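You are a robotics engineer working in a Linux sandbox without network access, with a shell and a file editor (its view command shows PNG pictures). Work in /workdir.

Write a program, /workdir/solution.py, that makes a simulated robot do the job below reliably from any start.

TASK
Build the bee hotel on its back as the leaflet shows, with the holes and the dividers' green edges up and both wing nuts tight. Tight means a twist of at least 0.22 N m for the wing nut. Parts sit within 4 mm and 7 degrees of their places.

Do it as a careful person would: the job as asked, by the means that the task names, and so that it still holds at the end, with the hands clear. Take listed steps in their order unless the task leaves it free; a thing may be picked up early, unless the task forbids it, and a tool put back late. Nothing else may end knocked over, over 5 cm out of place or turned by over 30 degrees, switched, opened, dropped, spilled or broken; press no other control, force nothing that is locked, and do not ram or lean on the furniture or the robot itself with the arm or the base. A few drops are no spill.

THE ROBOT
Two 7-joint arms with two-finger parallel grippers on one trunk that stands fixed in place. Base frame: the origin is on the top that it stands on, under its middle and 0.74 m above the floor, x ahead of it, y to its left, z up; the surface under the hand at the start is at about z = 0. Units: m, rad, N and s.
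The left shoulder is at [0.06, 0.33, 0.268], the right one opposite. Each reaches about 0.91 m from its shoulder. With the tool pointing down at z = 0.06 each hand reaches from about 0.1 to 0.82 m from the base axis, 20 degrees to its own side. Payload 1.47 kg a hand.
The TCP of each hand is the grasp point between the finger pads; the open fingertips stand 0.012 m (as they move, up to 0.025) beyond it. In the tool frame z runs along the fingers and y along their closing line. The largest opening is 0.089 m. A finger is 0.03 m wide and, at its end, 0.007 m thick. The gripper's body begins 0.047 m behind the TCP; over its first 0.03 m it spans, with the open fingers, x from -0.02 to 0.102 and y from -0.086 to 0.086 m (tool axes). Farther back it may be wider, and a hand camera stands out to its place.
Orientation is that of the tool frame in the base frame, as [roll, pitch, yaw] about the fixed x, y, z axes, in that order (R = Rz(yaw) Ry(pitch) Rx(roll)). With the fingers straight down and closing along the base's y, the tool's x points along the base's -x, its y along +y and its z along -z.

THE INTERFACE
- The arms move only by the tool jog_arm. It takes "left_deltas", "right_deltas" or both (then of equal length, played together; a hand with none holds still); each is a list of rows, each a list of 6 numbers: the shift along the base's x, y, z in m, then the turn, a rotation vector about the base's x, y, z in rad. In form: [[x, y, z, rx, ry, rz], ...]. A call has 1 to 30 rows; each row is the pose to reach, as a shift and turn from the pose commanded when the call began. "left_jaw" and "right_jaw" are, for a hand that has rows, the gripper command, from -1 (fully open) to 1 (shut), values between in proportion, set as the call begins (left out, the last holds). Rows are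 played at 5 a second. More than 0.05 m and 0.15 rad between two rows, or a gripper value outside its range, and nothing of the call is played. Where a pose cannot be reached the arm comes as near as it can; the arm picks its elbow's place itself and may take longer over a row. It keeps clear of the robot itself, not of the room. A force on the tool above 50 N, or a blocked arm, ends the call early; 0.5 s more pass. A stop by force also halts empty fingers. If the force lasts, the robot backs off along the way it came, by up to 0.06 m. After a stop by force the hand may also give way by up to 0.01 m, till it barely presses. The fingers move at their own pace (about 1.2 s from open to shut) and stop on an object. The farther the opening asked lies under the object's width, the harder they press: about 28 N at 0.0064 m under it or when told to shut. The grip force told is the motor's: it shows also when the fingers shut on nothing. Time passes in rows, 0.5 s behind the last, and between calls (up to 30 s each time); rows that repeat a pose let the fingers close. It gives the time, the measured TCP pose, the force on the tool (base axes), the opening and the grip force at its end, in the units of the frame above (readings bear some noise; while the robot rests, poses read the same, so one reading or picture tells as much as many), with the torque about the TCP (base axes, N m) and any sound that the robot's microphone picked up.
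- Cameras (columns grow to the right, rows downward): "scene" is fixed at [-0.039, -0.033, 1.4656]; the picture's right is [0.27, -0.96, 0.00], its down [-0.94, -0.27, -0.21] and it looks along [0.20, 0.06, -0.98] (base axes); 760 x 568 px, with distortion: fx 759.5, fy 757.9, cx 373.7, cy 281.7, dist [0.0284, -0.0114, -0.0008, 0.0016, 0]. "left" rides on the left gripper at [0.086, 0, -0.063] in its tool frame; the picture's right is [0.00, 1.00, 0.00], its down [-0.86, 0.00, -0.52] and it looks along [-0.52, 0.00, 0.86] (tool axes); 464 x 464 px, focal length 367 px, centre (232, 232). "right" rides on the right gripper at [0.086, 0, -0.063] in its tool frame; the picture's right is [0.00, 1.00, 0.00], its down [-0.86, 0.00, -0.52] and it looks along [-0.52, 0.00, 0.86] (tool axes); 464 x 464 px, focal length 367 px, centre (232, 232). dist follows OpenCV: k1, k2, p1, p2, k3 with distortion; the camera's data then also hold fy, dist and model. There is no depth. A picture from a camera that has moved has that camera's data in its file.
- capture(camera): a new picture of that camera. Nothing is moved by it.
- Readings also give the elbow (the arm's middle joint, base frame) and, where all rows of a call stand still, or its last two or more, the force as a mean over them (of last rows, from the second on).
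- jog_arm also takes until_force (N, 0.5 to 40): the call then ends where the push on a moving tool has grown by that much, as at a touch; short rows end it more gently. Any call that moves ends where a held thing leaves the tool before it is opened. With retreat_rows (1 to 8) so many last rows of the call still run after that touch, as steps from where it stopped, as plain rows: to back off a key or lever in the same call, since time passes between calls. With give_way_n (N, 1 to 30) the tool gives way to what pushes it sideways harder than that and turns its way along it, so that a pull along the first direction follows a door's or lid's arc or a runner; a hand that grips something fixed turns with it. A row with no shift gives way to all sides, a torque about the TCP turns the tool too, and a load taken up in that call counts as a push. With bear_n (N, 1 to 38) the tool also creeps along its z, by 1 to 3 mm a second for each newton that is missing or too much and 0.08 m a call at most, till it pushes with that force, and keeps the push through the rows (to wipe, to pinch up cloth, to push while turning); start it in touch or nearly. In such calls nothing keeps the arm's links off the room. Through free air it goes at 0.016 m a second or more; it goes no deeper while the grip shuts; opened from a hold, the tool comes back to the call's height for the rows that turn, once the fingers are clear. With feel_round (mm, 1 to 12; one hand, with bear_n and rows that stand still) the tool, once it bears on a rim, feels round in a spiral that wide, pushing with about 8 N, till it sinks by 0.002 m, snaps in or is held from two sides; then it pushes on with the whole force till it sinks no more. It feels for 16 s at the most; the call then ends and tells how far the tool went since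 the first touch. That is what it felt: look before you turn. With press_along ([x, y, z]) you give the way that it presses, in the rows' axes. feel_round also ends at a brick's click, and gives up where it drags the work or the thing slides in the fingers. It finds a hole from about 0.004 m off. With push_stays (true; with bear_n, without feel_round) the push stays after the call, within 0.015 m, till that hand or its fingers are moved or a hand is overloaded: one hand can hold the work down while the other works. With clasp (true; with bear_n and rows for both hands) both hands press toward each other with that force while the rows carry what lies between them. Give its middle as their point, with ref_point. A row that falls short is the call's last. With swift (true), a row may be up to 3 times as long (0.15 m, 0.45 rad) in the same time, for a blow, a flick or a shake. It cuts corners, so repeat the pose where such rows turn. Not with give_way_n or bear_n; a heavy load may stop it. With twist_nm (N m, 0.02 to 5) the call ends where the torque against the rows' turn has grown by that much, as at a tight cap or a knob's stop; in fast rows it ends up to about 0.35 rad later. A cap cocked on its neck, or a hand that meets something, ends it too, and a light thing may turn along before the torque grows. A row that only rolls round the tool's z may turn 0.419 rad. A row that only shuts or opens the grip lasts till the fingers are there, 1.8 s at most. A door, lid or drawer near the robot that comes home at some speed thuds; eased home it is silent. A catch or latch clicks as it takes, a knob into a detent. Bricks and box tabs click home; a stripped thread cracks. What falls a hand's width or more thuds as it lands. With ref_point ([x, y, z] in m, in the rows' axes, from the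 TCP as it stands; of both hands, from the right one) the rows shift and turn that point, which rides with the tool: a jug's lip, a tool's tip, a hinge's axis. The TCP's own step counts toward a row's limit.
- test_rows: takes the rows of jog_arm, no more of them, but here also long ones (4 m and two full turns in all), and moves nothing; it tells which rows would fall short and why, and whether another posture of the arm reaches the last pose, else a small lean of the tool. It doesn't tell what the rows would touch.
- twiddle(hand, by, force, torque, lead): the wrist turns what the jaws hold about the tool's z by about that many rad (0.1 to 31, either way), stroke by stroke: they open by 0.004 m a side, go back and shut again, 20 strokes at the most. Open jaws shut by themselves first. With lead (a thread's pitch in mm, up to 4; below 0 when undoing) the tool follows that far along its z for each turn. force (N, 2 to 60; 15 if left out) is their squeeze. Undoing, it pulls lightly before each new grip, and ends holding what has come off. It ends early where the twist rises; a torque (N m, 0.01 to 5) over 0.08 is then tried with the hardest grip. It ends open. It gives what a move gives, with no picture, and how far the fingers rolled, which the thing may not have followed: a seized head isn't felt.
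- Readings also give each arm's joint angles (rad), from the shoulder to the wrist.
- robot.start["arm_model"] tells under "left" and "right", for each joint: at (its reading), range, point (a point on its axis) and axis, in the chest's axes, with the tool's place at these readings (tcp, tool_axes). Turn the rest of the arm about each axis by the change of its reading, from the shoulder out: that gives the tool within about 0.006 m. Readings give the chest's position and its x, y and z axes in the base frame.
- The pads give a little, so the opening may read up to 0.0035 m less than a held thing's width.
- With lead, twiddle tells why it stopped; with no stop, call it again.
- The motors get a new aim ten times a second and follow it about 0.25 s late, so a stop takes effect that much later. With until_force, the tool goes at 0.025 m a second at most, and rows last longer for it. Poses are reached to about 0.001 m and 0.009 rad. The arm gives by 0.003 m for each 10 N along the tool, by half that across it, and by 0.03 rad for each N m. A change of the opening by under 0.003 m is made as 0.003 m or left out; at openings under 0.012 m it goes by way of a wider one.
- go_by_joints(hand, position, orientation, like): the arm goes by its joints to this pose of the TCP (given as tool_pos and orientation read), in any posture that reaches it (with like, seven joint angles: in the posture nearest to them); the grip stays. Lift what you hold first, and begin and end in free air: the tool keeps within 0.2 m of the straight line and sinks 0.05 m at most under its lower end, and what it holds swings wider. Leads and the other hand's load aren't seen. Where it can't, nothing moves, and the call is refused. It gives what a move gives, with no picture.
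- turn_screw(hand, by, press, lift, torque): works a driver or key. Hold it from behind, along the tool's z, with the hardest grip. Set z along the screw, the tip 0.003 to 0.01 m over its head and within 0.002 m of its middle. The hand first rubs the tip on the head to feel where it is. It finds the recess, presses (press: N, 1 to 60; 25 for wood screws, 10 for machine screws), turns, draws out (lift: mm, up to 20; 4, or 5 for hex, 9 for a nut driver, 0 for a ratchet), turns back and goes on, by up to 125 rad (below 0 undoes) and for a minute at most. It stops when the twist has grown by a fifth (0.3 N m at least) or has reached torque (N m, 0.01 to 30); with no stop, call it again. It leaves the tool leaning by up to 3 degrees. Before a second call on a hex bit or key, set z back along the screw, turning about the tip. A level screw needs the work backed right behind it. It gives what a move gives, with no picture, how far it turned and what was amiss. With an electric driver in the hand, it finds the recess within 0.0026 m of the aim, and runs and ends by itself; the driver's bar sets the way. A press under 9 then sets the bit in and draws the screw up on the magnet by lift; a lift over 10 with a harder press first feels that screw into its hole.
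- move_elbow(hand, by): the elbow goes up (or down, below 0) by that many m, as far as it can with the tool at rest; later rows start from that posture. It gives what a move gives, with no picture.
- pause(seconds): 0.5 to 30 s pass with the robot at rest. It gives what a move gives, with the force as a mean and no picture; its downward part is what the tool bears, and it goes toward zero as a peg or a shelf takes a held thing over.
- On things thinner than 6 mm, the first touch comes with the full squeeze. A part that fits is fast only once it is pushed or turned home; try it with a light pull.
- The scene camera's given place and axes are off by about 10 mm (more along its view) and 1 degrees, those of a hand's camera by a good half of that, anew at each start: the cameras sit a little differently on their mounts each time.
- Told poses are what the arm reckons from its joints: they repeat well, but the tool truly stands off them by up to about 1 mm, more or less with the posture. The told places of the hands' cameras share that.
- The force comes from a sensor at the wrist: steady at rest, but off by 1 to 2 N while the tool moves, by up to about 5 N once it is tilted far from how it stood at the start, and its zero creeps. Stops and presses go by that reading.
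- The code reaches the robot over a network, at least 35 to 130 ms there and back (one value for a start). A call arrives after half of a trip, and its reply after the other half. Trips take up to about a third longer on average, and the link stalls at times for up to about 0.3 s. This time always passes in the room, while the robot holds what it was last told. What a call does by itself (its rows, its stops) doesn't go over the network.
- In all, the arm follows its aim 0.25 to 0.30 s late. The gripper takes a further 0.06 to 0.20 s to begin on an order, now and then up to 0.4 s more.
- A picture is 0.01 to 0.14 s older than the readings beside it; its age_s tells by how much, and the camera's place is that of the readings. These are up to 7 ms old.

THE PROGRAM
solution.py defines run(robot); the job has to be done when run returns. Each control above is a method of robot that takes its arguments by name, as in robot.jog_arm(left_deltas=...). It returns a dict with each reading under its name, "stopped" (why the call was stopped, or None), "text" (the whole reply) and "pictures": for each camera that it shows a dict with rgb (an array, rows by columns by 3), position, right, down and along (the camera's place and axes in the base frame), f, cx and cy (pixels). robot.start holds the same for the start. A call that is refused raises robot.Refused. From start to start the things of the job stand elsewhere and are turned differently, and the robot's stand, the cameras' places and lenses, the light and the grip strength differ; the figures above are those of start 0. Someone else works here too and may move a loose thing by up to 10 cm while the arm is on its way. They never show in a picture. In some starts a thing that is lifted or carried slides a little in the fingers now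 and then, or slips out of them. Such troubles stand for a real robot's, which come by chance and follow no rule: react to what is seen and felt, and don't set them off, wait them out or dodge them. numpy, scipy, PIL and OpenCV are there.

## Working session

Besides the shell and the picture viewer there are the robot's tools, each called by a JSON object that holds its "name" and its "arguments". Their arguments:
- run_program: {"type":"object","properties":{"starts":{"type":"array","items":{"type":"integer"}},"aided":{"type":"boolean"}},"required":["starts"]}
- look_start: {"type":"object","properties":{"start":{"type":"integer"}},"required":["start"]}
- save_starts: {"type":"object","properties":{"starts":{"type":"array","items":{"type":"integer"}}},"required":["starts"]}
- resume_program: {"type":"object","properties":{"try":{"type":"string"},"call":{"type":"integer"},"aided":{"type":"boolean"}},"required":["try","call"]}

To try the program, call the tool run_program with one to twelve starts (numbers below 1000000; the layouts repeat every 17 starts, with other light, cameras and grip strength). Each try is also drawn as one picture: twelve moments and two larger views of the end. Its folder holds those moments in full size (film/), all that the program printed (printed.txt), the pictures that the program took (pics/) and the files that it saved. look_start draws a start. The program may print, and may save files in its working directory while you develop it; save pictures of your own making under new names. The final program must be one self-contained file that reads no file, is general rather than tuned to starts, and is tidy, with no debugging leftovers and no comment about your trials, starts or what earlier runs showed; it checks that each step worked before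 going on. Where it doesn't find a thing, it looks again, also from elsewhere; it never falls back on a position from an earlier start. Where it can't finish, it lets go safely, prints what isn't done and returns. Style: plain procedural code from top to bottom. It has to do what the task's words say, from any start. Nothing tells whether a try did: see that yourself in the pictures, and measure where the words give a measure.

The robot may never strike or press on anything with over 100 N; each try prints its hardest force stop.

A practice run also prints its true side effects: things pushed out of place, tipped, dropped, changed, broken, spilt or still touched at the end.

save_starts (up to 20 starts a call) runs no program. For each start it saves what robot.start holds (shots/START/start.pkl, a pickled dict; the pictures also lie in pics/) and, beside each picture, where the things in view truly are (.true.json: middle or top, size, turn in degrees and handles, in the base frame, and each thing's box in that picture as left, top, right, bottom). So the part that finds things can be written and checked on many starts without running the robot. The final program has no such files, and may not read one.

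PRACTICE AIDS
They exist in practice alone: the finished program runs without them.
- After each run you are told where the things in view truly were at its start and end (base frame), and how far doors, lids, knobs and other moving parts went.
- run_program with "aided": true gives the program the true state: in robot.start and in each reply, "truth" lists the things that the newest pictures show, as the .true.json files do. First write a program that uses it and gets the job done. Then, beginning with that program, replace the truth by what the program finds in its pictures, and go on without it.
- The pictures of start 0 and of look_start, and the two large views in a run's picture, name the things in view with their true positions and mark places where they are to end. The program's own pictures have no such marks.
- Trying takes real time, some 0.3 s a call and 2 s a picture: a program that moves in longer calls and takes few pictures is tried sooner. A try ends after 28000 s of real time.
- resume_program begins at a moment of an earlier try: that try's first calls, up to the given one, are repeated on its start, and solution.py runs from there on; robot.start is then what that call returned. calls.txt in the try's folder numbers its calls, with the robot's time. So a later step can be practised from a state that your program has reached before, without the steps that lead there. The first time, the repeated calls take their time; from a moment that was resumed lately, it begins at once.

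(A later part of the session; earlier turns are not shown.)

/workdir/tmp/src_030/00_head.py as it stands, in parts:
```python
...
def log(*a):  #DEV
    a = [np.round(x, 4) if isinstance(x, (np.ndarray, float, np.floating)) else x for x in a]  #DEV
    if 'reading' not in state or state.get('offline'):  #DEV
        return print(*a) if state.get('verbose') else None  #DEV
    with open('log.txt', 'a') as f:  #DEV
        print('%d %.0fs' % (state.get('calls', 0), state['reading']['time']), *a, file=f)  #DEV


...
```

```bash
cd /workdir/dev; python3 sum.py 031 | grep -v "not recog\|straighten\|no route" | cut -c1-200; grep -n "checkpoint 10" ../runs/031_start31/log.txt
```

```text
== 031_start19
   block right  | 158 264s near 0 0.6694 [-0.8859 3.4713] -0.0143 TRUE [ 1.7 -2.2 0.5] yaw 0.8 tilt 0
   standing nut | 315 507s stop: stopped in row 7 (left hand): the held thing left the tool; the commanded pose is now the measured one
   standing nut | 315 507s TROUBLE the standing nut has slipped out of the fingers
   failed tests 0 ; last: 558 929s checkpoint 12
== 031_start21
   block right  | 158 247s near 0.032 0.0245 [2.6974 1.529 ] 0.0401 TRUE [-60.8 45.1 0.5] yaw 0.8 tilt 0
   block right  | 158 247s TROUBLE the block is not between the fingers
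   block right  | 164 255s TROUBLE the block is not where it was
   block right  | 179 273s stop: stopped in row 7 (right hand): the held thing left the tool; the commanded pose is now the measured one
   block right  | 179 273s TROUBLE the block has slipped out of the fingers
   failed tests 0 ; last: 569 876s checkpoint 12
== 031_start23
   cane bundle  | 227 342s TROUBLE the cane bundle has slipped out of the fingers
   standing nut | 455 699s stop: stopped in row 6 (right hand): the held thing left the tool; the commanded pose is now the measured one
   standing nut | 455 699s TROUBLE the standing nut has slipped out of the fingers
   standing nut | 475 727s in hand 0.7615 [-1.3 0.3 -0. ] [-0. -0. 4.5] width 0.0372 TRUE [1.2 0.7 1.5] yaw 3.9 tilt 4
   failed tests 0 ; last: 589 906s checkpoint 12
== 031_start25
   short divide | 132 215s in hand 0.9559 [ 2.9 0.3 -0. ] [ 0. -0. -0.4] width 0.006 TRUE [-1.3 -0.7 -4.3] yaw 0.5 tilt 5
   short divide | 132 215s TROUBLE the short divider has slid in the fingers
   short divide | 136 230s NOTE set down [0.42 0.34] [0.7783 0.475 7.8962] [-0.6 0.6 -0.7]
   failed tests 5 ; last: 576 901s checkpoint 12
== 031_start29
   long divider | 86 148s case 0.8535 [-0.1417 -0.1829] 0.0859 TRUE [ 2.3 -0.2 0.5] yaw -0.3 tilt 0
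   block right  | 152 242s case 0.8351 [ 0.1821 -0.3037] 0.1565 TRUE [ 2.4 -0.1 0.5] yaw -0.4 tilt 0
   failed tests 3 ; last: 545 854s checkpoint 12
== 031_start30
   long divider | 82 140s down: short by 61.9891 force [0.1 0. 0. ]
   short divide | 110 175s in hand 0.9384 [-0.2 0.1 0. ] [ 0. -0. -0.2] width 0.0059 TRUE [ 0.6 0.1 -2.8] yaw -0.6 tilt 3
   short divide | 112 181s down: short by 23.2886 force [-0.7 -0.4 -1.2]
   short divide | 122 200s NOTE pressed 0.1414
   short divide | 126 211s NOTE pressed 0.1414
   lying nut le | 319 488s stop: stopped in row 7 (left hand): the held thing left the tool; the commanded pose is now the measured one
   lying nut le | 319 488s TROUBLE the lying nut has slipped out of the fingers
   standing nut | 469 739s TROUBLE the standing nut does not stand as it did
   nut on its | 482 754s TROUBLE the grip on the nut on its right wing is not as it should be
   nut on its | 489 763s TROUBLE the nut on its right wing is not where it was
   lying nut ri | 504 783s TROUBLE the lying nut does not stand as it did
   failed tests 1 ; last: 631 990s checkpoint 12
== 031_start31
   long divider | 76 132s in hand 1.0 [-2.3 -0. 0. ] [0. 0. 0.] width 0.0059 TRUE [ 0.1 1.1 -3.1] yaw -0.4 tilt 1
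   long divider | 76 132s TROUBLE the long divider has slid in the fingers
   long divider | 79 141s NOTE set down [0.24 0.02] [0.2868 0.0466 4.2962] [-0.4 -0.5 -0.3]
   short divide | 121 200s in hand 0.9412 [-3.3 -0. 0. ] [ 0. -0. 0.1] width 0.0059 TRUE [ 1.7 -0.4 -2.9] yaw -0.6 tilt 4
   short divide | 121 200s TROUBLE the short divider has slid in the fingers
   short divide | 124 212s NOTE set down [0.18 0.02] [ 0.1582 0.4097 13.1962] [-0.3 -0.4 0.6]
   log right co | 238 389s stop: stopped in row 7 (right hand): the held thing left the tool; the commanded pose is now the measured one
   log right co | 238 389s TROUBLE the log has slipped out of the fingers
   lying log ri | 274 442s near 0 0.5723 [-2.9211 -0.9296] -0.0153 TRUE [-1.9 0. 0.5] yaw 90.0 tilt 90
   log right co | 298 489s stop: stopped in row 6 (right hand): the held thing left the tool; the commanded pose is now the measured one
   log right co | 298 489s TROUBLE the log has slipped out of the fingers
   log right co | 318 516s in hand 0.9643 [0.8 0.4 0.6] [ 0. -0. 5.2] width 0.0468 TRUE [-1. -0.1 -0.2] yaw -1.4 tilt 0
   cane bundle  | 355 569s fell short [-0.0001 0.0002 -0.0311] [-0.0015 -0.004 0.0004] [-0.354, -1.304, 1.127, 2.923, 0.932, 1.539, -0.826]
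   cane bundle  | 355 569s TROUBLE the fingers met something on their way to the cane bundle
   cane bundle  | 369 589s stop: stopped in row 7 (right hand): the held thing left the tool; the commanded pose is now the measured one
   cane bundle  | 369 589s TROUBLE the cane bundle has slipped out of the fingers
   guard left c | 434 693s stop: stopped in row 4 (left hand): the held thing left the tool; the commanded pose is now the measured one
   guard left c | 434 693s TROUBLE the guard has slipped out of the fingers
   guard left c | 455 724s in hand 0.6313 [-0.4 0. 0.2] [ 0. 0. -0.] width 0.0199 TRUE [ 0.1 -0.5 -2.7] yaw 0.3 tilt 3
   guard left c | 457 726s in hand 0.6406 [-0.1 -0. 0.1] [ 0. -0. -0.] width 0.0199 TRUE [ 0. -0.2 -2.5] yaw -0.2 tilt 3
   guard left c | 459 731s down: short by 5.8106 force [ 0.1 -0.8 -0.8]
   standing nut | 653 1052s in hand 0.5848 [ 2.8 0.5 -0. ] [-0. -3.4 1.5] width 0.0372 TRUE [-0.8 -4.1 -4.3] yaw 1.6 tilt 11
   standing nut | 653 1052s case 0.1932 [4.276 5.2814] 3.51 TRUE [ 4.2 -17.9 20.5] yaw -0.6 tilt 11
   standing nut | 665 1073s TROUBLE the case is not where it was
   standing nut | 671 1089s NOTE set down [ 0.3 -0.46] [-0.0308 -0.7226 9.0201] [-0.1 -1.2 0.1]
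   standing nut | 680 1099s TROUBLE the standing nut does not stand as it did
   nut on both | 698 1125s stop: stopped in row 6 (right hand): the arm was blocked (forearm on something outside); the commanded pose is now t
   nut on both | 698 1125s TROUBLE the hand cannot tip the nut on both wings up
   nut on both | 701 1136s NOTE set down [ 0.48 -0.4 ] [-0.425 0.1542 0.0478] [-0.1 -1.1 0.3]
   nut on both | 722 1166s stop: stopped in row 7 (right hand): the arm was blocked (forearm on something outside); the commanded pose is now t
   nut on both | 722 1166s TROUBLE the hand cannot tip the nut on both wings up
   nut on both | 725 1177s NOTE set down [ 0.48 -0.4 ] [ 0.075 -0.3458 -0.2522] [ 0.1 -1.2 0.2]
   nut on both | 746 1207s stop: stopped in row 8 (right hand): the arm was blocked (forearm on something outside); the commanded pose is now t
   nut on both | 746 1207s TROUBLE the hand cannot tip the nut on both wings up
   nut on both | 749 1218s NOTE set down [ 0.48 -0.4 ] [-0.325 -0.5458 0.4478] [ 0.2 -0.9 0. ]
   nut on both | 765 1237s TROUBLE the grip on the nut on both wings is not as it should be
   nut on both | 774 1252s TROUBLE the nut on both wings does not stand as it did
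   nut on its | 787 1269s TROUBLE the grip on the nut on its left wing is not as it should be
   nut on its | 794 1278s TROUBLE the nut on its left wing does not stand as it did
   standing nut | 812 1305s case 0.0245 [-1.5761 0.731 ] 0.1386 TRUE [-1.701e+02 -5.469e+02 5.000e-01] yaw -146.2 tilt 0
   standing nut | 824 1326s TROUBLE the case is not where it was
   standing nut | 830 1338s stop: stopped in row 4 (right hand): the held thing left the tool; the commanded pose is now the measured one
   standing nut | 830 1338s NOTE set down [ 0.3 -0.46] [-0.162 0.5113 52.4167] [ 0.1 -1.2 -0.5]
   standing nut | 917 1478s TROUBLE no standing nut is to be seen
   failed tests 1 ; last: 917 1478s checkpoint 11
== 031_start32
   failed tests 2 ; last: 546 863s checkpoint 12
== 031_start33
   block left c | 169 274s fell short [ 0.0003 -0.0005 0.0255] [-0.0014 0.007 0.0012] [-1.382, -0.52, 2.637, 1.768, 0.536, 0.862, 1.848]
   lying nut ri | 434 694s near 0.032 0.0425 [-0.5451 0.2689] 0.0708 TRUE [-47.4 35.5 -1. ] yaw -12.9 tilt 122
   lying nut ri | 434 694s TROUBLE the lying nut is not between the fingers
   lying nut ri | 440 700s TROUBLE the lying nut is not where it was
   failed tests 1 ; last: 571 913s checkpoint 12
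== 031_start34
   failed tests 1 ; last: 539 860s checkpoint 12
== 031_start35
   failed tests 4 ; last: 546 875s checkpoint 12
== 031_start8
   block left c | 154 250s in hand 0.9444 [-0.4 0. 5.2] [-0. 0. -0.] width 0.0473 TRUE [-0.3 -0.4 -0.2] yaw 0.2 tilt 0
   cane bundle  | 264 403s stop: stopped in row 7 (right hand): the held thing left the tool; the commanded pose is now the measured one
   cane bundle  | 264 403s TROUBLE the cane bundle has slipped out of the fingers
   guard left c | 308 465s in hand 0.637 [-0.1 0.2 1.4] [ 0. 3. -0.] width 0.0199 TRUE [-0.2 0.5 -0.2] yaw 0.4 tilt 3
   lying nut ri | 477 714s stop: stopped in row 12 (right hand): the held thing left the tool; the commanded pose is now the measured one
   lying nut ri | 477 714s TROUBLE the lying nut has slipped out of the fingers
   failed tests 24 ; last: 590 889s checkpoint 12
305:471 746s checkpoint 10
```

View /workdir/runs/031_start31/film.png

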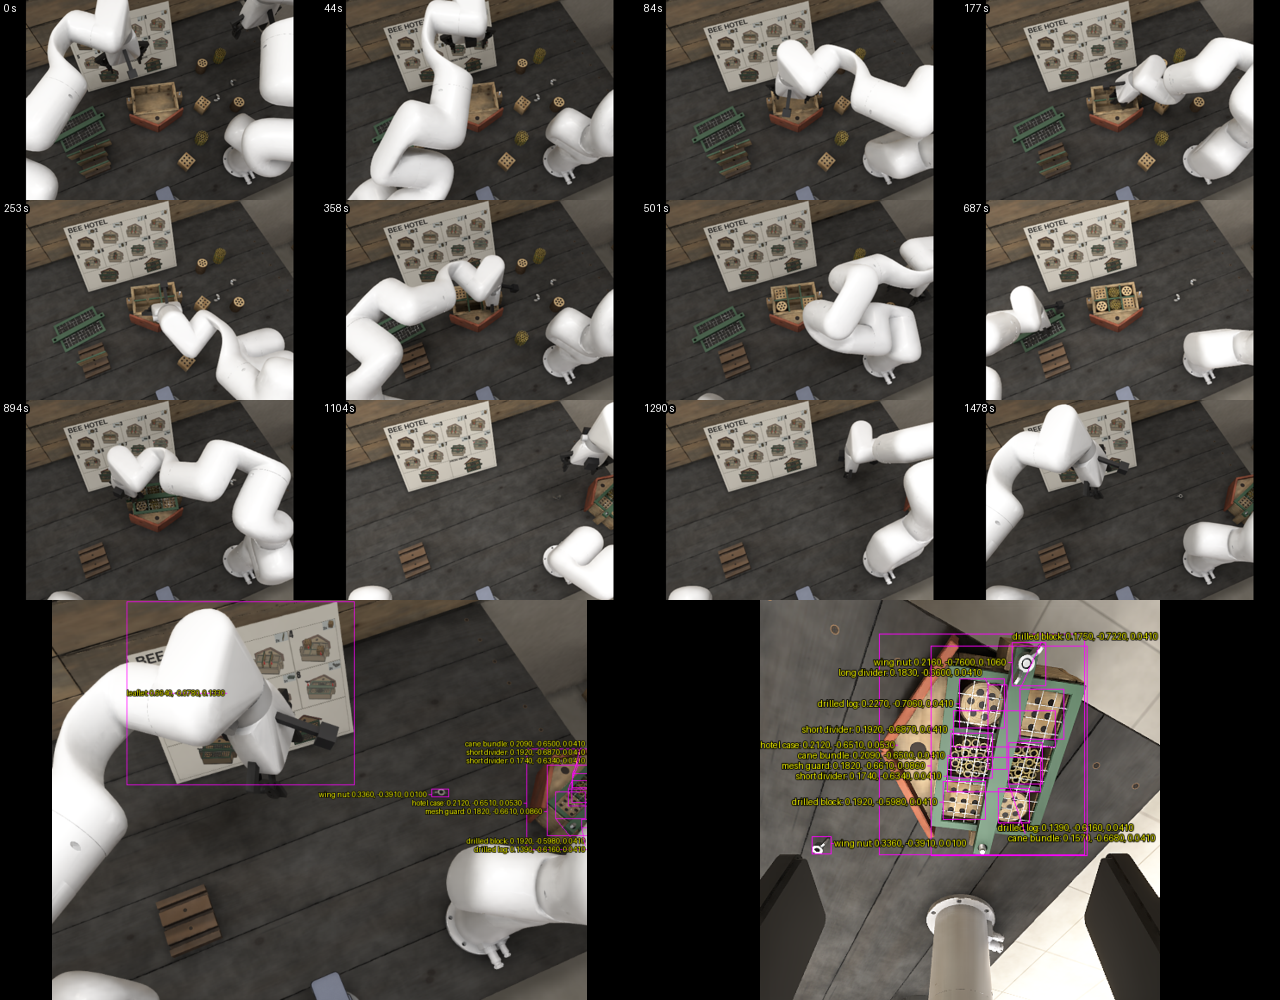

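```bash
cd /workdir/runs/031_start31; awk '$1>=595 && $1<=700' log.txt | cut -c1-200; grep -n "pull" log.txt | cut -c1-150
```

```text
597 965s       proof [0.1, 0.14, 0.14, 0.18, 0.17, 0.23, 0.23, 0.26, 0.28, 0.33, 0.33, 0.37]
599 967s tight at 95.5328 TRUE [ 0.7 -0.3 -0. ] yaw 1.1 tilt 0
601 968s    case 0.8405 [0.182  0.2631] -0.4113 TRUE [ 0.  -0.4  0.5] yaw -0.1 tilt 0
601 968s checkpoint 11
604 976s pick lying nut right cost 0.4481 at [ 0.3811 -0.4798] lean 0.0
605 976s      seen lying nut 0.8257 1.0 [ 0.3811 -0.4801] -1.0005
605 976s      seen nut on both wings 0.7878 0.6437 [ 0.383  -0.4789] -0.9987
605 976s      seen nut on its left wing 0.8192 0.4639 [ 0.3839 -0.4799] -1.0161
605 976s      seen nut on its right wing 0.8192 0.4447 [ 0.3824 -0.4782] -1.0134
608 979s    near 0.032 1.0 [-0.1904  0.1161] -0.0029 TRUE [-0.1 -1.1  0. ] yaw -0.5 tilt 90
610 983s    near 0 1.0 [ 0.2875 -0.1889] -0.0002 TRUE [-0.1 -0.7  0. ] yaw -0.5 tilt 90
612 985s    width 0.0375 force [-0.1 -1.3 -0.4]
616 996s tip at 1.2008 [ 0.48 -0.4 ] 0.6656 [1.182, -0.393, -1.243, 2.231, -0.426, 1.086, -1.068]
617 998s    tilted [1.19, -1.344, -1.827, 2.279, -0.195, 0.876, -1.717] [-0.0001, -0.6169, 0.321]
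619 1007s    stop: stopped in row 8 (right hand): the force on the tool changed by as much as was asked; the commanded pose now l
619 1007s    set down [0.0068 0.2381 0.3168] [-0.7 -1.3  0.3]
623 1014s pick standing nut right cost 0.196 at [ 0.48 -0.4 ] lean 0.0
624 1014s      seen standing nut 0.9011 0.9835 [ 0.4791 -0.4008] -0.3477
627 1017s    near 0.032 0.9531 [ 0.0109 -0.2514] 0.0024 TRUE [-0.2 -0.5 -0.5] yaw -0.2 tilt 0
629 1020s    near 0 0.8906 [-0.1988  0.0211] -0.0003 TRUE [-0.4 -0.4 -0.5] yaw -0.2 tilt 0
631 1023s    width 0.0375 force [-0.1 -0.9 -0.4]
634 1028s nut on -0.104 cost -1.3705
635 1028s    in hand 0.7576 [ 0.4 -0.   0. ] [-0.   0.  -0.4] width 0.0375 TRUE [ 0.1 -1.2 -0.6] yaw -0.7 tilt 0
635 1028s    case 0.8711 [0.0721 0.2985] 0.031 TRUE [ 0.3 -0.5  0.5] yaw -0.1 tilt 0
637 1029s    in hand 0.8241 [ 0. -0.  0.] [ 0.  -0.   0.1] width 0.0375 TRUE [ 0.1 -0.8 -0.4] yaw -0.1 tilt 0
637 1029s    case 0.8169 [-0.0333 -0.3008] -0.0605 TRUE [ 0.  -0.4  0.5] yaw -0.1 tilt 0
639 1030s    in hand 0.8289 [ 0. -0. -0.] [-0. -0. -0.] width 0.0375 TRUE [ 0.1 -0.8 -0.5] yaw -0.1 tilt 0
639 1030s    case 0.8286 [-0.0113  0.0981] 0.0367 TRUE [ 0.1 -0.4  0.5] yaw -0.1 tilt 0
641 1032s    in hand 0.7581 [-0. -0.  0.] [-0. -0. -0.] width 0.0375 TRUE [-0.7 -0.4 -0.5] yaw -0.1 tilt 0
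641 1032s    case 0.8062 [-0.0392 -0.3615] 0.0007 TRUE [-0.2 -0.3  0.5] yaw -0.1 tilt 0
643 1037s    stop: stopped in row 13 (right hand): the force on the tool changed by as much as was asked; the commanded pose now 
643 1037s    touch [ 0.25    0.4348 -7.0178] [ 0.6  1.1 -2.1]
645 1041s    first turn [-0.15    0.2348 -7.3178] [-0.1  0.2  0.8] 0.04 0.0375
646 1043s    pull 1.8 0.3 [-0.2 -0.2 -7.8] 0.0375
647 1044s    pull 3.0 1.6 [ 0.   0.1 -7.9] 0.0375
648 1046s    pull 4.5 2.9 [ 0.3  0.6 -7.9] 0.0375
649 1048s    pull 6.5 5.4 [ 0.2  0.2 -7.7] 0.0375
652 1052s nut on -0.104 cost -1.3707
653 1052s    in hand 0.5848 [ 2.8  0.5 -0. ] [-0.  -3.4  1.5] width 0.0372 TRUE [-0.8 -4.1 -4.3] yaw 1.6 tilt 11
653 1052s    case 0.1932 [4.276  5.2814] 3.51 TRUE [  4.2 -17.9  20.5] yaw -0.6 tilt 11
665 1073s TROUBLE the case is not where it was
665 1073s checkpoint 11
671 1089s    stop: stopped in row 25 (right hand): the force on the tool changed by as much as was asked; the commanded pose now 
671 1089s    NOTE set down [ 0.3  -0.46] [-0.0308 -0.7226  9.0201] [-0.1 -1.2  0.1]
679 1099s pick standing nut right cost 0.0 at [ 0.3  -0.46] lean 0.0
680 1099s      seen lying nut 0.8248 0.6733 [ 0.308  -0.4627] 1.4496
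680 1099s      seen nut on both wings 0.8145 1.0 [ 0.3068 -0.4621] 1.4591
680 1099s      seen nut on its left wing 0.8274 0.3866 [ 0.3077 -0.4633] 1.5575
680 1099s      seen nut on its right wing 0.8274 0.7 [ 0.3078 -0.4628] 1.3435
680 1099s TROUBLE the standing nut does not stand as it did
680 1099s checkpoint 11
685 1106s pick nut on both wings right cost 0.0108 at [ 0.3068 -0.4621] lean 0.15
686 1106s      seen lying nut 0.848 0.5302 [ 0.3098 -0.4624] 1.4639
686 1106s      seen nut on both wings 0.7964 1.0 [ 0.3069 -0.462 ] 1.4608
686 1106s      seen nut on its left wing 0.8494 0.5429 [ 0.3089 -0.4625] 1.5717
686 1106s      seen nut on its right wing 0.8494 0.5817 [ 0.3089 -0.4621] 1.348
689 1109s    near 0.032 1.0 [0.1881 0.5797] -0.0013 TRUE [ 0.7 -0.2 -1. ] yaw 0.4 tilt 122
691 1112s    near 0 0.7857 [ 0.0984 -0.6002] -0.0003 TRUE [ 0.1 -0.3 -1. ] yaw 0.4 tilt 122
693 1115s    width 0.0375 force [ 0.1 -1.1  0.2]
696 1121s tip at 1.3 [ 0.48 -0.4 ] 0.6753 [1.292, -0.55, -1.299, 2.218, -0.585, 1.157, -0.935]
697 1124s    tilted [1.141, -1.576, -1.826, 2.232, -0.361, 0.96, -1.627] [-0.0161, -0.617, 0.253]
698 1125s    stop: stopped in row 6 (right hand): the arm was blocked (forearm on something outside); the commanded pose is now t
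698 1125s TROUBLE the hand cannot tip the nut on both wings up
698 1125s checkpoint 11
344:518 822s    pull 1.8 -0.2 [ 0.3  0.1 -5.8] 0.0372
393:646 1043s    pull 1.8 0.3 [-0.2 -0.2 -7.8] 0.0375
394:647 1044s    pull 3.0 1.6 [ 0.   0.1 -7.9] 0.0375
395:648 1046s    pull 4.5 2.9 [ 0.3  0.6 -7.9] 0.0375
396:649 1048s    pull 6.5 5.4 [ 0.2  0.2 -7.7] 0.0375
```

```bash
cd /workdir/runs; grep -h "pull\|touch\|first turn" 031_*/log.txt 028_*/log.txt | cut -c1-150 | head -170
```

```text
343 547s    touch [-0.1232 -0.4884 -7.4153] [-0.8  0.  -0.3]
345 552s    first turn [ 0.4768  0.2116 -7.7153] [-1.3 -0.8  0.4] 0.04 0.0375
346 554s    pull 1.8 0.0 [ 0.4 -1.6 -6. ] 0.0375
471 773s    touch [ 0.1288  0.0201 -6.522 ] [-0.4  0.2  0.3]
473 778s    first turn [ 0.3288  0.2201 -7.322 ] [-0.3 -0.3  0.1] 0.05 0.0375
474 780s    pull 1.8 0.0 [-0.1 -1.5 -5.7] 0.0375
360 535s    touch [-0.4827 -0.0678 -6.9211] [-0.1  0.2  0.4]
362 540s    first turn [-0.0827 -0.3678 -8.0211] [-3.3  0.4  1.2] 0.05 0.0375
363 541s    pull 1.8 0.0 [-1.6 -0.1 -5.3] 0.0375
485 737s    touch [-0.4659  0.1627 -7.6021] [ 0.  -0.3  0.5]
487 741s    first turn [-0.5659 -0.1373 -7.9021] [-2.9  1.6  4.3] 0.04 0.0375
488 743s    pull 1.8 0.3 [-1.5  0.7 -4.6] 0.0375
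489 744s    pull 3.0 0.7 [ 0.9 -0.8 -6.5] 0.0375
342 505s    touch [-3.5560e-01  7.2000e-03 -7.8151e+00] [-0.1  0.  -0.9]
344 510s    first turn [ 0.9444  0.3072 -8.1151] [-1.5  2.2  1.6] 0.0 0.0376
345 512s    pull 1.8 0.1 [ 0.2 -0.6 -5.5] 0.0376
483 736s    touch [-0.359   0.0788 -7.9206] [ 0.  -0.1  0.2]
485 740s    first turn [ 0.141  -0.0212 -7.8206] [-0.1 -1.2  3.2] 0.01 0.0372
486 742s    pull 1.8 1.9 [-0.5 -0.4  0.7] 0.0372
487 743s    pull 3.0 3.0 [-0.5 -0.3  1.2] 0.0372
488 744s    pull 4.5 4.8 [-0.2 -0.2  1.1] 0.0372
489 746s    pull 6.5 6.5 [-0.5 -0.3  1.3] 0.0372
501 759s    touch [-0.0933  0.4009 -6.8124] [0.  0.2 0.2]
503 764s    first turn [ 0.3067  0.2009 -7.5124] [-0.3  0.7  0.1] 0.01 0.0372
504 765s    pull 1.8 -0.1 [-0.3  0.8 -4.3] 0.0372
368 562s    touch [-1.3287  0.2945 -7.1223] [ 0.9  1.4 -1.9]
370 567s    first turn [-0.2287  0.0945 -7.6223] [-2.7  0.7  0.4] 0.03 0.0377
371 568s    pull 1.8 0.1 [ 0.9  0.8 -5. ] 0.0377
490 758s    touch [-0.099   0.106  -8.1136] [ 0.2  0.  -0.1]
492 763s    first turn [ 1.0000e-03  3.0600e-01 -8.5136e+00] [-0.3  0.1  0.7] 0.03 0.0377
493 764s    pull 1.8 0.0 [ 0.6  0.8 -4.5] 0.0377
328 498s    touch [-0.621  -0.1076 -7.9175] [-1.3  0.   0.7]
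330 502s    first turn [-0.121  -0.9076 -8.4175] [-3.1 -0.4  0.4] 0.04 0.0375
331 504s    pull 1.8 0.5 [-0.3 -0.9 -6.1] 0.0375
332 506s    pull 3.0 1.5 [-0.3  1.  -7.3] 0.0375
333 507s    pull 4.5 2.2 [-0.4  1.7 -7.9] 0.0375
460 711s    touch [-0.3693 -0.2345 -6.8189] [ 0.9 -0.3 -2.8]
462 716s    first turn [-0.1693 -0.1345 -7.1189] [-0.7  0.1  0. ] 0.01 0.0375
463 717s    pull 1.8 0.1 [-0.4 -0.8 -7.1] 0.0375
367 566s    touch [ 0.0543  0.2088 -8.1192] [-0.2 -0.1  0.5]
369 571s    first turn [ 0.2543  0.1088 -8.5192] [ 0.2 -0.2  0.3] 0.02 0.0374
370 572s    pull 1.8 0.0 [ 0.   1.3 -5.4] 0.0374
547 850s    touch [-0.9251 -0.4564 -7.9119] [0.  0.1 0.1]
549 854s    first turn [ 0.9749  0.1436 -8.4119] [-0.3 -2.9 -2.4] 0.02 0.0374
550 856s    pull 1.8 0.0 [-0.7 -0.3 -5.6] 0.0374
515 816s    touch [-0.6893  0.1039 -7.8146] [-0.5  0.3  0.3]
517 820s    first turn [-8.8930e-01  3.9000e-03 -8.2146e+00] [-3.8  0.   2.5] 0.03 0.0375
518 822s    pull 1.8 -0.2 [ 0.3  0.1 -5.8] 0.0372
643 1037s    touch [ 0.25    0.4348 -7.0178] [ 0.6  1.1 -2.1]
645 1041s    first turn [-0.15    0.2348 -7.3178] [-0.1  0.2  0.8] 0.04 0.0375
646 1043s    pull 1.8 0.3 [-0.2 -0.2 -7.8] 0.0375
647 1044s    pull 3.0 1.6 [ 0.   0.1 -7.9] 0.0375
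648 1046s    pull 4.5 2.9 [ 0.3  0.6 -7.9] 0.0375
649 1048s    pull 6.5 5.4 [ 0.2  0.2 -7.7] 0.0375
336 512s    touch [-0.0384  0.1828 -7.8146] [-0.6 -0.1 -0.1]
338 518s    first turn [  1.7616   1.4828 -10.0146] [ 3.1  0.6 -4.1] -0.03 0.0372
339 520s    pull 1.8 0.0 [ 3.5  0.8 -2.9] 0.0372
458 716s    touch [-0.1956 -0.2057 -7.8207] [-0.7 -0.7 -0.1]
460 721s    first turn [-0.1956  0.2943 -8.2207] [-0.4  0.2  0.3] 0.0 0.0377
461 722s    pull 1.8 0.3 [-2.2  0.4 -5. ] 0.0377
462 724s    pull 3.0 1.4 [ 0.9  0.2 -7.4] 0.0377
463 725s    pull 4.5 2.2 [ 0.8  0.2 -7.1] 0.0377
337 527s    touch [-0.1629 -0.3627 -8.4164] [-0.2 -0.4  0.5]
339 532s    first turn [ 0.3371  0.4373 -8.8164] [-0.2 -0.6  0.4] -0.01 0.0375
340 533s    pull 1.8 0.1 [ 0.6 -2.  -5.2] 0.0375
482 764s    touch [-0.6644 -0.5929 -5.1076] [-0.2  0.   0.5]
484 768s    first turn [-0.5644 -0.2929 -6.5076] [-0.8 -1.8 -0.6] 0.0 0.0375
485 769s    pull 1.8 0.2 [-0.7 -0.1 -6. ] 0.0375
486 771s    pull 3.0 1.4 [ 0.1 -0.9 -6.9] 0.0375
331 512s    touch [-0.4587  0.362  -8.118 ] [-0.8  0.  -1.7]
333 516s    first turn [ 0.9413 -0.238  -8.318 ] [ 0.1 -0.5  0.1] 0.05 0.0375
334 518s    pull 1.8 0.0 [ 0.   0.5 -5.6] 0.0375
451 712s    touch [ 0.0478  0.5121 -7.9194] [-0.9 -0.4  0.7]
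453 717s    first turn [ 0.0478  0.6121 -8.3194] [ 0.5  3.3 -0.2] 0.04 0.0375
454 719s    pull 1.8 0.1 [-1.1  2.1 -3.9] 0.0375
339 526s    touch [-0.4695  0.2385 -8.1187] [-1.  -0.1 -0.4]
341 530s    first turn [ 0.4305  0.4385 -8.6187] [0.3 0.  0.5] 0.04 0.0372
342 532s    pull 1.8 0.0 [ 0.3  0.6 -5.4] 0.0372
463 730s    touch [-0.3648 -1.1119 -8.7104] [-1.1 -0.8 -1.7]
465 735s    first turn [-0.2648 -0.3119 -9.2104] [-0.1  0.1  0.3] 0.01 0.0376
466 736s    pull 1.8 0.0 [ 0.6  0.8 -6.3] 0.0376
360 548s    touch [ 0.1777  0.9382 -7.6181] [ 0.4  1.7 -2. ]
362 553s    first turn [ 0.3777 -0.7618 -8.0181] [ 0.3 -0.2  0.2] 0.04 0.0375
363 555s    pull 1.8 0.5 [-0.8  1.  -7.1] 0.0375
364 556s    pull 3.0 1.4 [-0.7  0.4 -7.1] 0.0375
504 749s    touch [ 0.4339 -0.0757 -5.4141] [ 0.1 -0.2  0.6]
506 754s    first turn [-0.3661  0.3243 -7.2141] [ 0.5  1.4 -2.4] 0.0 0.0375
507 755s    pull 1.8 0.0 [-0.3 -0.8 -2.8] 0.0375
364 542s    touch [ 0.0763 -0.3885 -6.5135] [0.2 0.  0. ]
366 546s    first turn [ 0.5763  0.1115 -6.7135] [0.5 0.  0.1] -0.01 0.0371
367 548s    pull 1.8 2.0 [ 0.5 -0.2 -0.2] 0.0371
368 549s    pull 3.0 3.2 [ 0.4 -0.1 -0.2] 0.0371
369 550s    pull 4.5 5.2 [ 0.3 -0.2 -0.3] 0.0371
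370 552s    pull 6.5 6.9 [ 0.2  0.1 -0.2] 0.0371
384 567s    touch [-0.2703  0.1    -5.8516] [ 0.4 -0.4  0.4]
386 571s    first turn [-0.1703  0.4    -6.6516] [-1.5  3.4 -0.3] 0.03 0.0377
387 573s    pull 1.8 0.1 [ 1.2  1.7 -5.1] 0.0377
508 768s    touch [-0.1269 -0.1907 -8.3173] [-0.9 -0.9 -0.1]
510 772s    first turn [ 0.0731  0.2093 -8.7173] [-0.4 -0.2 -0.2] 0.02 0.0377
511 774s    pull 1.8 0.0 [-0.1  0.4 -5. ] 0.0377
353 535s    touch [ 0.2738  0.2488 -7.3187] [-0.2  0.   0.4]
355 539s    first turn [ 0.2738  0.1488 -7.6187] [ 0.7  3.1 -0.7] 0.03 0.0376
356 541s    pull 1.8 0.1 [ 0.2  1.1 -4.7] 0.0376
480 735s    touch [-0.5094 -0.2009 -7.8197] [ 0.1 -0.2 -1.8]
482 739s    first turn [-0.0094 -0.6009 -8.1197] [-0.7 -3.7  0.6] 0.04 0.0376
483 741s    pull 1.8 0.2 [-0.5 -0.7 -4.8] 0.0376
484 742s    pull 3.0 1.1 [ 0.5  1.2 -6.5] 0.0376
342 539s    touch [ 0.3191 -0.4208 -7.6189] [0.4 0.1 0.7]
344 543s    first turn [-0.8809  0.2792 -7.8189] [-3.5  2.2  4.2] 0.03 0.0373
345 545s    pull 1.8 1.9 [ 0.1 -0.5 -0.8] 0.0373
346 546s    pull 3.0 3.0 [ 0.2 -0.4 -0.9] 0.0373
347 548s    pull 4.5 4.6 [ 0.2 -0.5 -0.6] 0.0373
348 550s    pull 6.5 6.5 [ 0.3 -0.4 -0.5] 0.0373
360 563s    touch [ 0.0756  0.1374 -6.8506] [ 0.  -0.2  0.5]
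362 568s    first turn [-1.4244  1.2374 -8.1506] [-2.9  4.7  3.3] 0.04 0.0373
363 569s    pull 1.8 0.0 [-1.1  2.4 -1.9] 0.0373
495 788s    touch [ 0.1833 -0.1995 -5.8174] [ 0.2 -0.5  0.3]
497 793s    first turn [ 0.3833 -0.1995 -6.5174] [ 0.  -1.3  0.5] 0.03 0.0375
498 795s    pull 1.8 0.0 [-0.3 -0.9 -5.4] 0.0375
367 541s    touch [-0.2307  0.1834 -7.5168] [ 0.6  0.6 -1.5]
369 546s    first turn [-0.5307  0.2834 -7.9168] [-1.9  2.3  0. ] 0.03 0.0376
370 547s    pull 1.8 0.1 [ 0.1  3.1 -4.4] 0.0376
512 759s    touch [ 0.7844 -0.2242 -8.2992] [-0.3  0.   0.8]
514 764s    first turn [-2.0156  0.3758 -8.5992] [-5.2 -0.1  5.5] 0.01 0.0372
515 765s    pull 1.8 1.9 [-0.2  0.4 -1.4] 0.0372
516 767s    pull 3.0 2.5 [-0.4  0.2 -1.5] 0.0372
517 768s    pull 4.5 4.3 [-0.3  0.4 -1.5] 0.0372
518 770s    pull 6.5 6.3 [-0.2  0.3 -1.5] 0.0372
530 783s    touch [-0.8083  0.4783 -7.0129] [-0.1  0.1  0.3]
532 787s    first turn [-1.0083  0.6783 -7.1129] [-3.2  3.9  4. ] 0.01 0.0372
533 789s    pull 1.8 1.9 [-0.5  0.2 -1.3] 0.0372
534 790s    pull 3.0 2.7 [-0.3  0.2 -1.4] 0.0372
535 791s    pull 4.5 4.6 [-0.3  0.2 -1.2] 0.0372
536 793s    pull 6.5 6.2 [-0.1  0.4 -1.2] 0.0372
548 806s    touch [ 0.6531 -0.566  -6.4158] [-0.1 -0.1  0.3]
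550 811s    first turn [-1.2469 -0.566  -6.2158] [-1.6 -3.8  2.8] 0.01 0.0372
551 813s    pull 1.8 1.6 [-0.2  0.2 -1.5] 0.0372
552 814s    pull 3.0 2.8 [ 0.1  0.3 -1.4] 0.0372
553 816s    pull 4.5 4.7 [-0.4  0.3 -1.5] 0.0372
554 817s    pull 6.5 6.9 [-0.4  0.2 -1.5] 0.0372
566 830s    touch [-0.2647 -0.1299 -5.6871] [ 0.  -0.3  0.7]
568 835s    first turn [-0.7647 -0.3299 -5.8871] [-3.1 -1.9  3.9] 0.01 0.0372
569 836s    pull 1.8 2.1 [-0.2  0.1 -1.6] 0.0372
570 838s    pull 3.0 2.9 [ 0.   0.2 -1.4] 0.0372
571 839s    pull 4.5 4.6 [-0.2  0.2 -1.4] 0.0372
572 841s    pull 6.5 6.4 [-0.1  0.3 -1.5] 0.0372
586 854s    touch [-0.1052  0.3213 -4.8737] [-0.3  0.   0.4]
588 859s    first turn [ 0.0948  0.2213 -5.3737] [-1.1  0.5  2. ] 0.0 0.0372
589 860s    pull 1.8 2.2 [-0.3  0.3 -1.5] 0.0372
590 862s    pull 3.0 2.9 [-0.2  0.2 -1.6] 0.0372
591 863s    pull 4.5 4.8 [-0.3  0.4 -1.6] 0.0372
592 865s    pull 6.5 6.5 [-0.3  0.3 -1.4] 0.0372
625 909s    touch [ 0.112  -0.433  -7.1108] [ 0.1 -0.2 -0.3]
627 913s    first turn [ 0.212  -0.333  -7.5108] [ 1.3 -3.1  0.2] 0.04 0.0376
628 915s    pull 1.8 0.2 [-0.9  0.9 -6.4] 0.0376
629 916s    pull 3.0 1.1 [ 0.  -0.9 -8.4] 0.0376
329 486s    touch [-0.0323  0.211  -8.6164] [-0.7 -0.8  0.1]
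331 490s    first turn [-0.3323 -0.789  -9.1164] [-1.6 -2.   1.1] 0.03 0.0376
332 492s    pull 1.8 0.3 [-2.5  0.  -4.7] 0.0376
333 494s    pull 3.0 1.0 [ 0.7 -0.2 -6.6] 0.0376
479 724s    touch [-0.0906  0.6076 -4.8182] [-0.6  0.1  0.8]
481 728s    first turn [ 0.2094  0.2076 -4.8182] [-1.5  1.4  3.2] 0.0 0.0376
482 730s    pull 1.8 1.9 [-0.2 -0.1 -0.4] 0.0376
483 731s    pull 3.0 2.6 [-0.1 -0.1 -0.4] 0.0376
484 732s    pull 4.5 4.7 [ 0.1  0.1 -0.4] 0.0376
485 734s    pull 6.5 6.5 [-0.1 -0.2 -0.5] 0.0376
497 746s    touch [ 0.1524 -0.0261 -5.3234] [ 0.1 -0.2  0.3]
499 751s    first turn [-0.4476 -0.3261 -6.6234] [-0.8  0.6  0.5] -0.03 0.0376
500 752s    pull 1.8 0.0 [ 0.7  0.6 -4.9] 0.0376
330 525s    touch [-0.2386 -0.5724 -5.822 ] [-0.1 -0.4  0.7]
```

```bash
cd /workdir/runs; cat > ../dev/pulls.py <<'E'
import glob,re,numpy as np
seqs=[]
for f in sorted(glob.glob('/workdir/runs/*/log.txt')):
    cur=None
    for l in open(f):
        m=re.search(r'pull (\S+) (\S+) \[(.*?)\]',l)
        if m:
            lift,rise=float(m[1]),float(m[2]); fz=float(m[3].split()[2])
            if lift==1.8: cur=[]; seqs.append((f.split('/')[-2],cur))
            if cur is not None: cur.append((round(lift-rise,1),fz))
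print(len(seqs))
for r,s in seqs:
    if len(s)>1: print(r,s)
one=[s[0] for r,s in seqs if len(s)==1]
print(len(one),sorted(x[1] for x in one)[-12:])
E
python3 ../dev/pulls.py; awk '$1>=660 && $1<=670' 031_start31/calls.txt | cut -c1-200 | head -20; sed -n 650,668p 031_start31/calls.txt | cut -c1-220
```

```text
61
026_start16 [(-0.1, -0.7), (0.1, -0.7), (0.0, -0.7), (0.3, -0.8)]
026_start16 [(1.3, -0.9), (0.1, -0.7), (-0.2, -0.7), (0.2, -0.5)]
026_start16 [(1.4, -4.9), (1.9, -6.9)]
028_start17 [(-0.2, -0.2), (-0.2, -0.2), (-0.7, -0.3), (-0.4, -0.2)]
028_start18 [(1.6, -4.8), (1.9, -6.5)]
028_start19 [(-0.1, -0.8), (0.0, -0.9), (-0.1, -0.6), (0.0, -0.5)]
028_start20 [(-0.1, -1.4), (0.5, -1.5), (0.2, -1.5), (0.2, -1.5)]
028_start20 [(-0.1, -1.3), (0.3, -1.4), (-0.1, -1.2), (0.3, -1.2)]
028_start20 [(0.2, -1.5), (0.2, -1.4), (-0.2, -1.5), (-0.4, -1.5)]
028_start20 [(-0.3, -1.6), (0.1, -1.4), (-0.1, -1.4), (0.1, -1.5)]
028_start20 [(-0.4, -1.5), (0.1, -1.6), (-0.3, -1.6), (0.0, -1.4)]
028_start20 [(1.6, -6.4), (1.9, -8.4)]
028_start22 [(1.5, -4.7), (2.0, -6.6)]
028_start22 [(-0.1, -0.4), (0.4, -0.4), (-0.2, -0.4), (0.0, -0.5)]
028_start26 [(1.6, -4.9), (1.9, -6.8)]
031_start21 [(1.5, -4.6), (2.3, -6.5)]
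031_start23 [(-0.1, 0.7), (0.0, 1.2), (-0.3, 1.1), (0.0, 1.3)]
031_start29 [(1.3, -6.1), (1.5, -7.3), (2.3, -7.9)]
031_start31 [(1.5, -7.8), (1.4, -7.9), (1.6, -7.9), (1.1, -7.7)]
031_start32 [(1.5, -5.0), (1.6, -7.4), (2.3, -7.1)]
031_start33 [(1.6, -6.0), (1.6, -6.9)]
031_start8 [(1.3, -7.1), (1.6, -7.1)]
39 [-4.5, -4.4, -4.3, -3.9, -3.9, -3.7, -3.6, -2.9, -2.9, -2.8, -1.9, -1.0]
660 1064.8 s test_rows
661 1067.6 s jog_arm
662 1067.8 s capture
663 1067.9 s test_rows
664 1072.6 s jog_arm
665 1072.7 s capture
666 1073.1 s test_rows
667 1079.4 s jog_arm
668 1080.5 s jog_arm
669 1080.7 s test_rows
670 1083.4 s jog_arm
650 1048.8 s jog_arm
651 1048.9 s test_rows
652 1052.4 s jog_arm
653 1052.5 s capture
654 1054.3 s jog_arm
655 1054.4 s test_rows
656 1059.1 s jog_arm
657 1059.2 s test_rows
658 1064.5 s jog_arm
659 1064.6 s capture
660 1064.8 s test_rows
661 1067.6 s jog_arm
662 1067.8 s capture
663 1067.9 s test_rows
664 1072.6 s jog_arm
665 1072.7 s capture
666 1073.1 s test_rows
667 1079.4 s jog_arm
668 1080.5 s jog_arm
```

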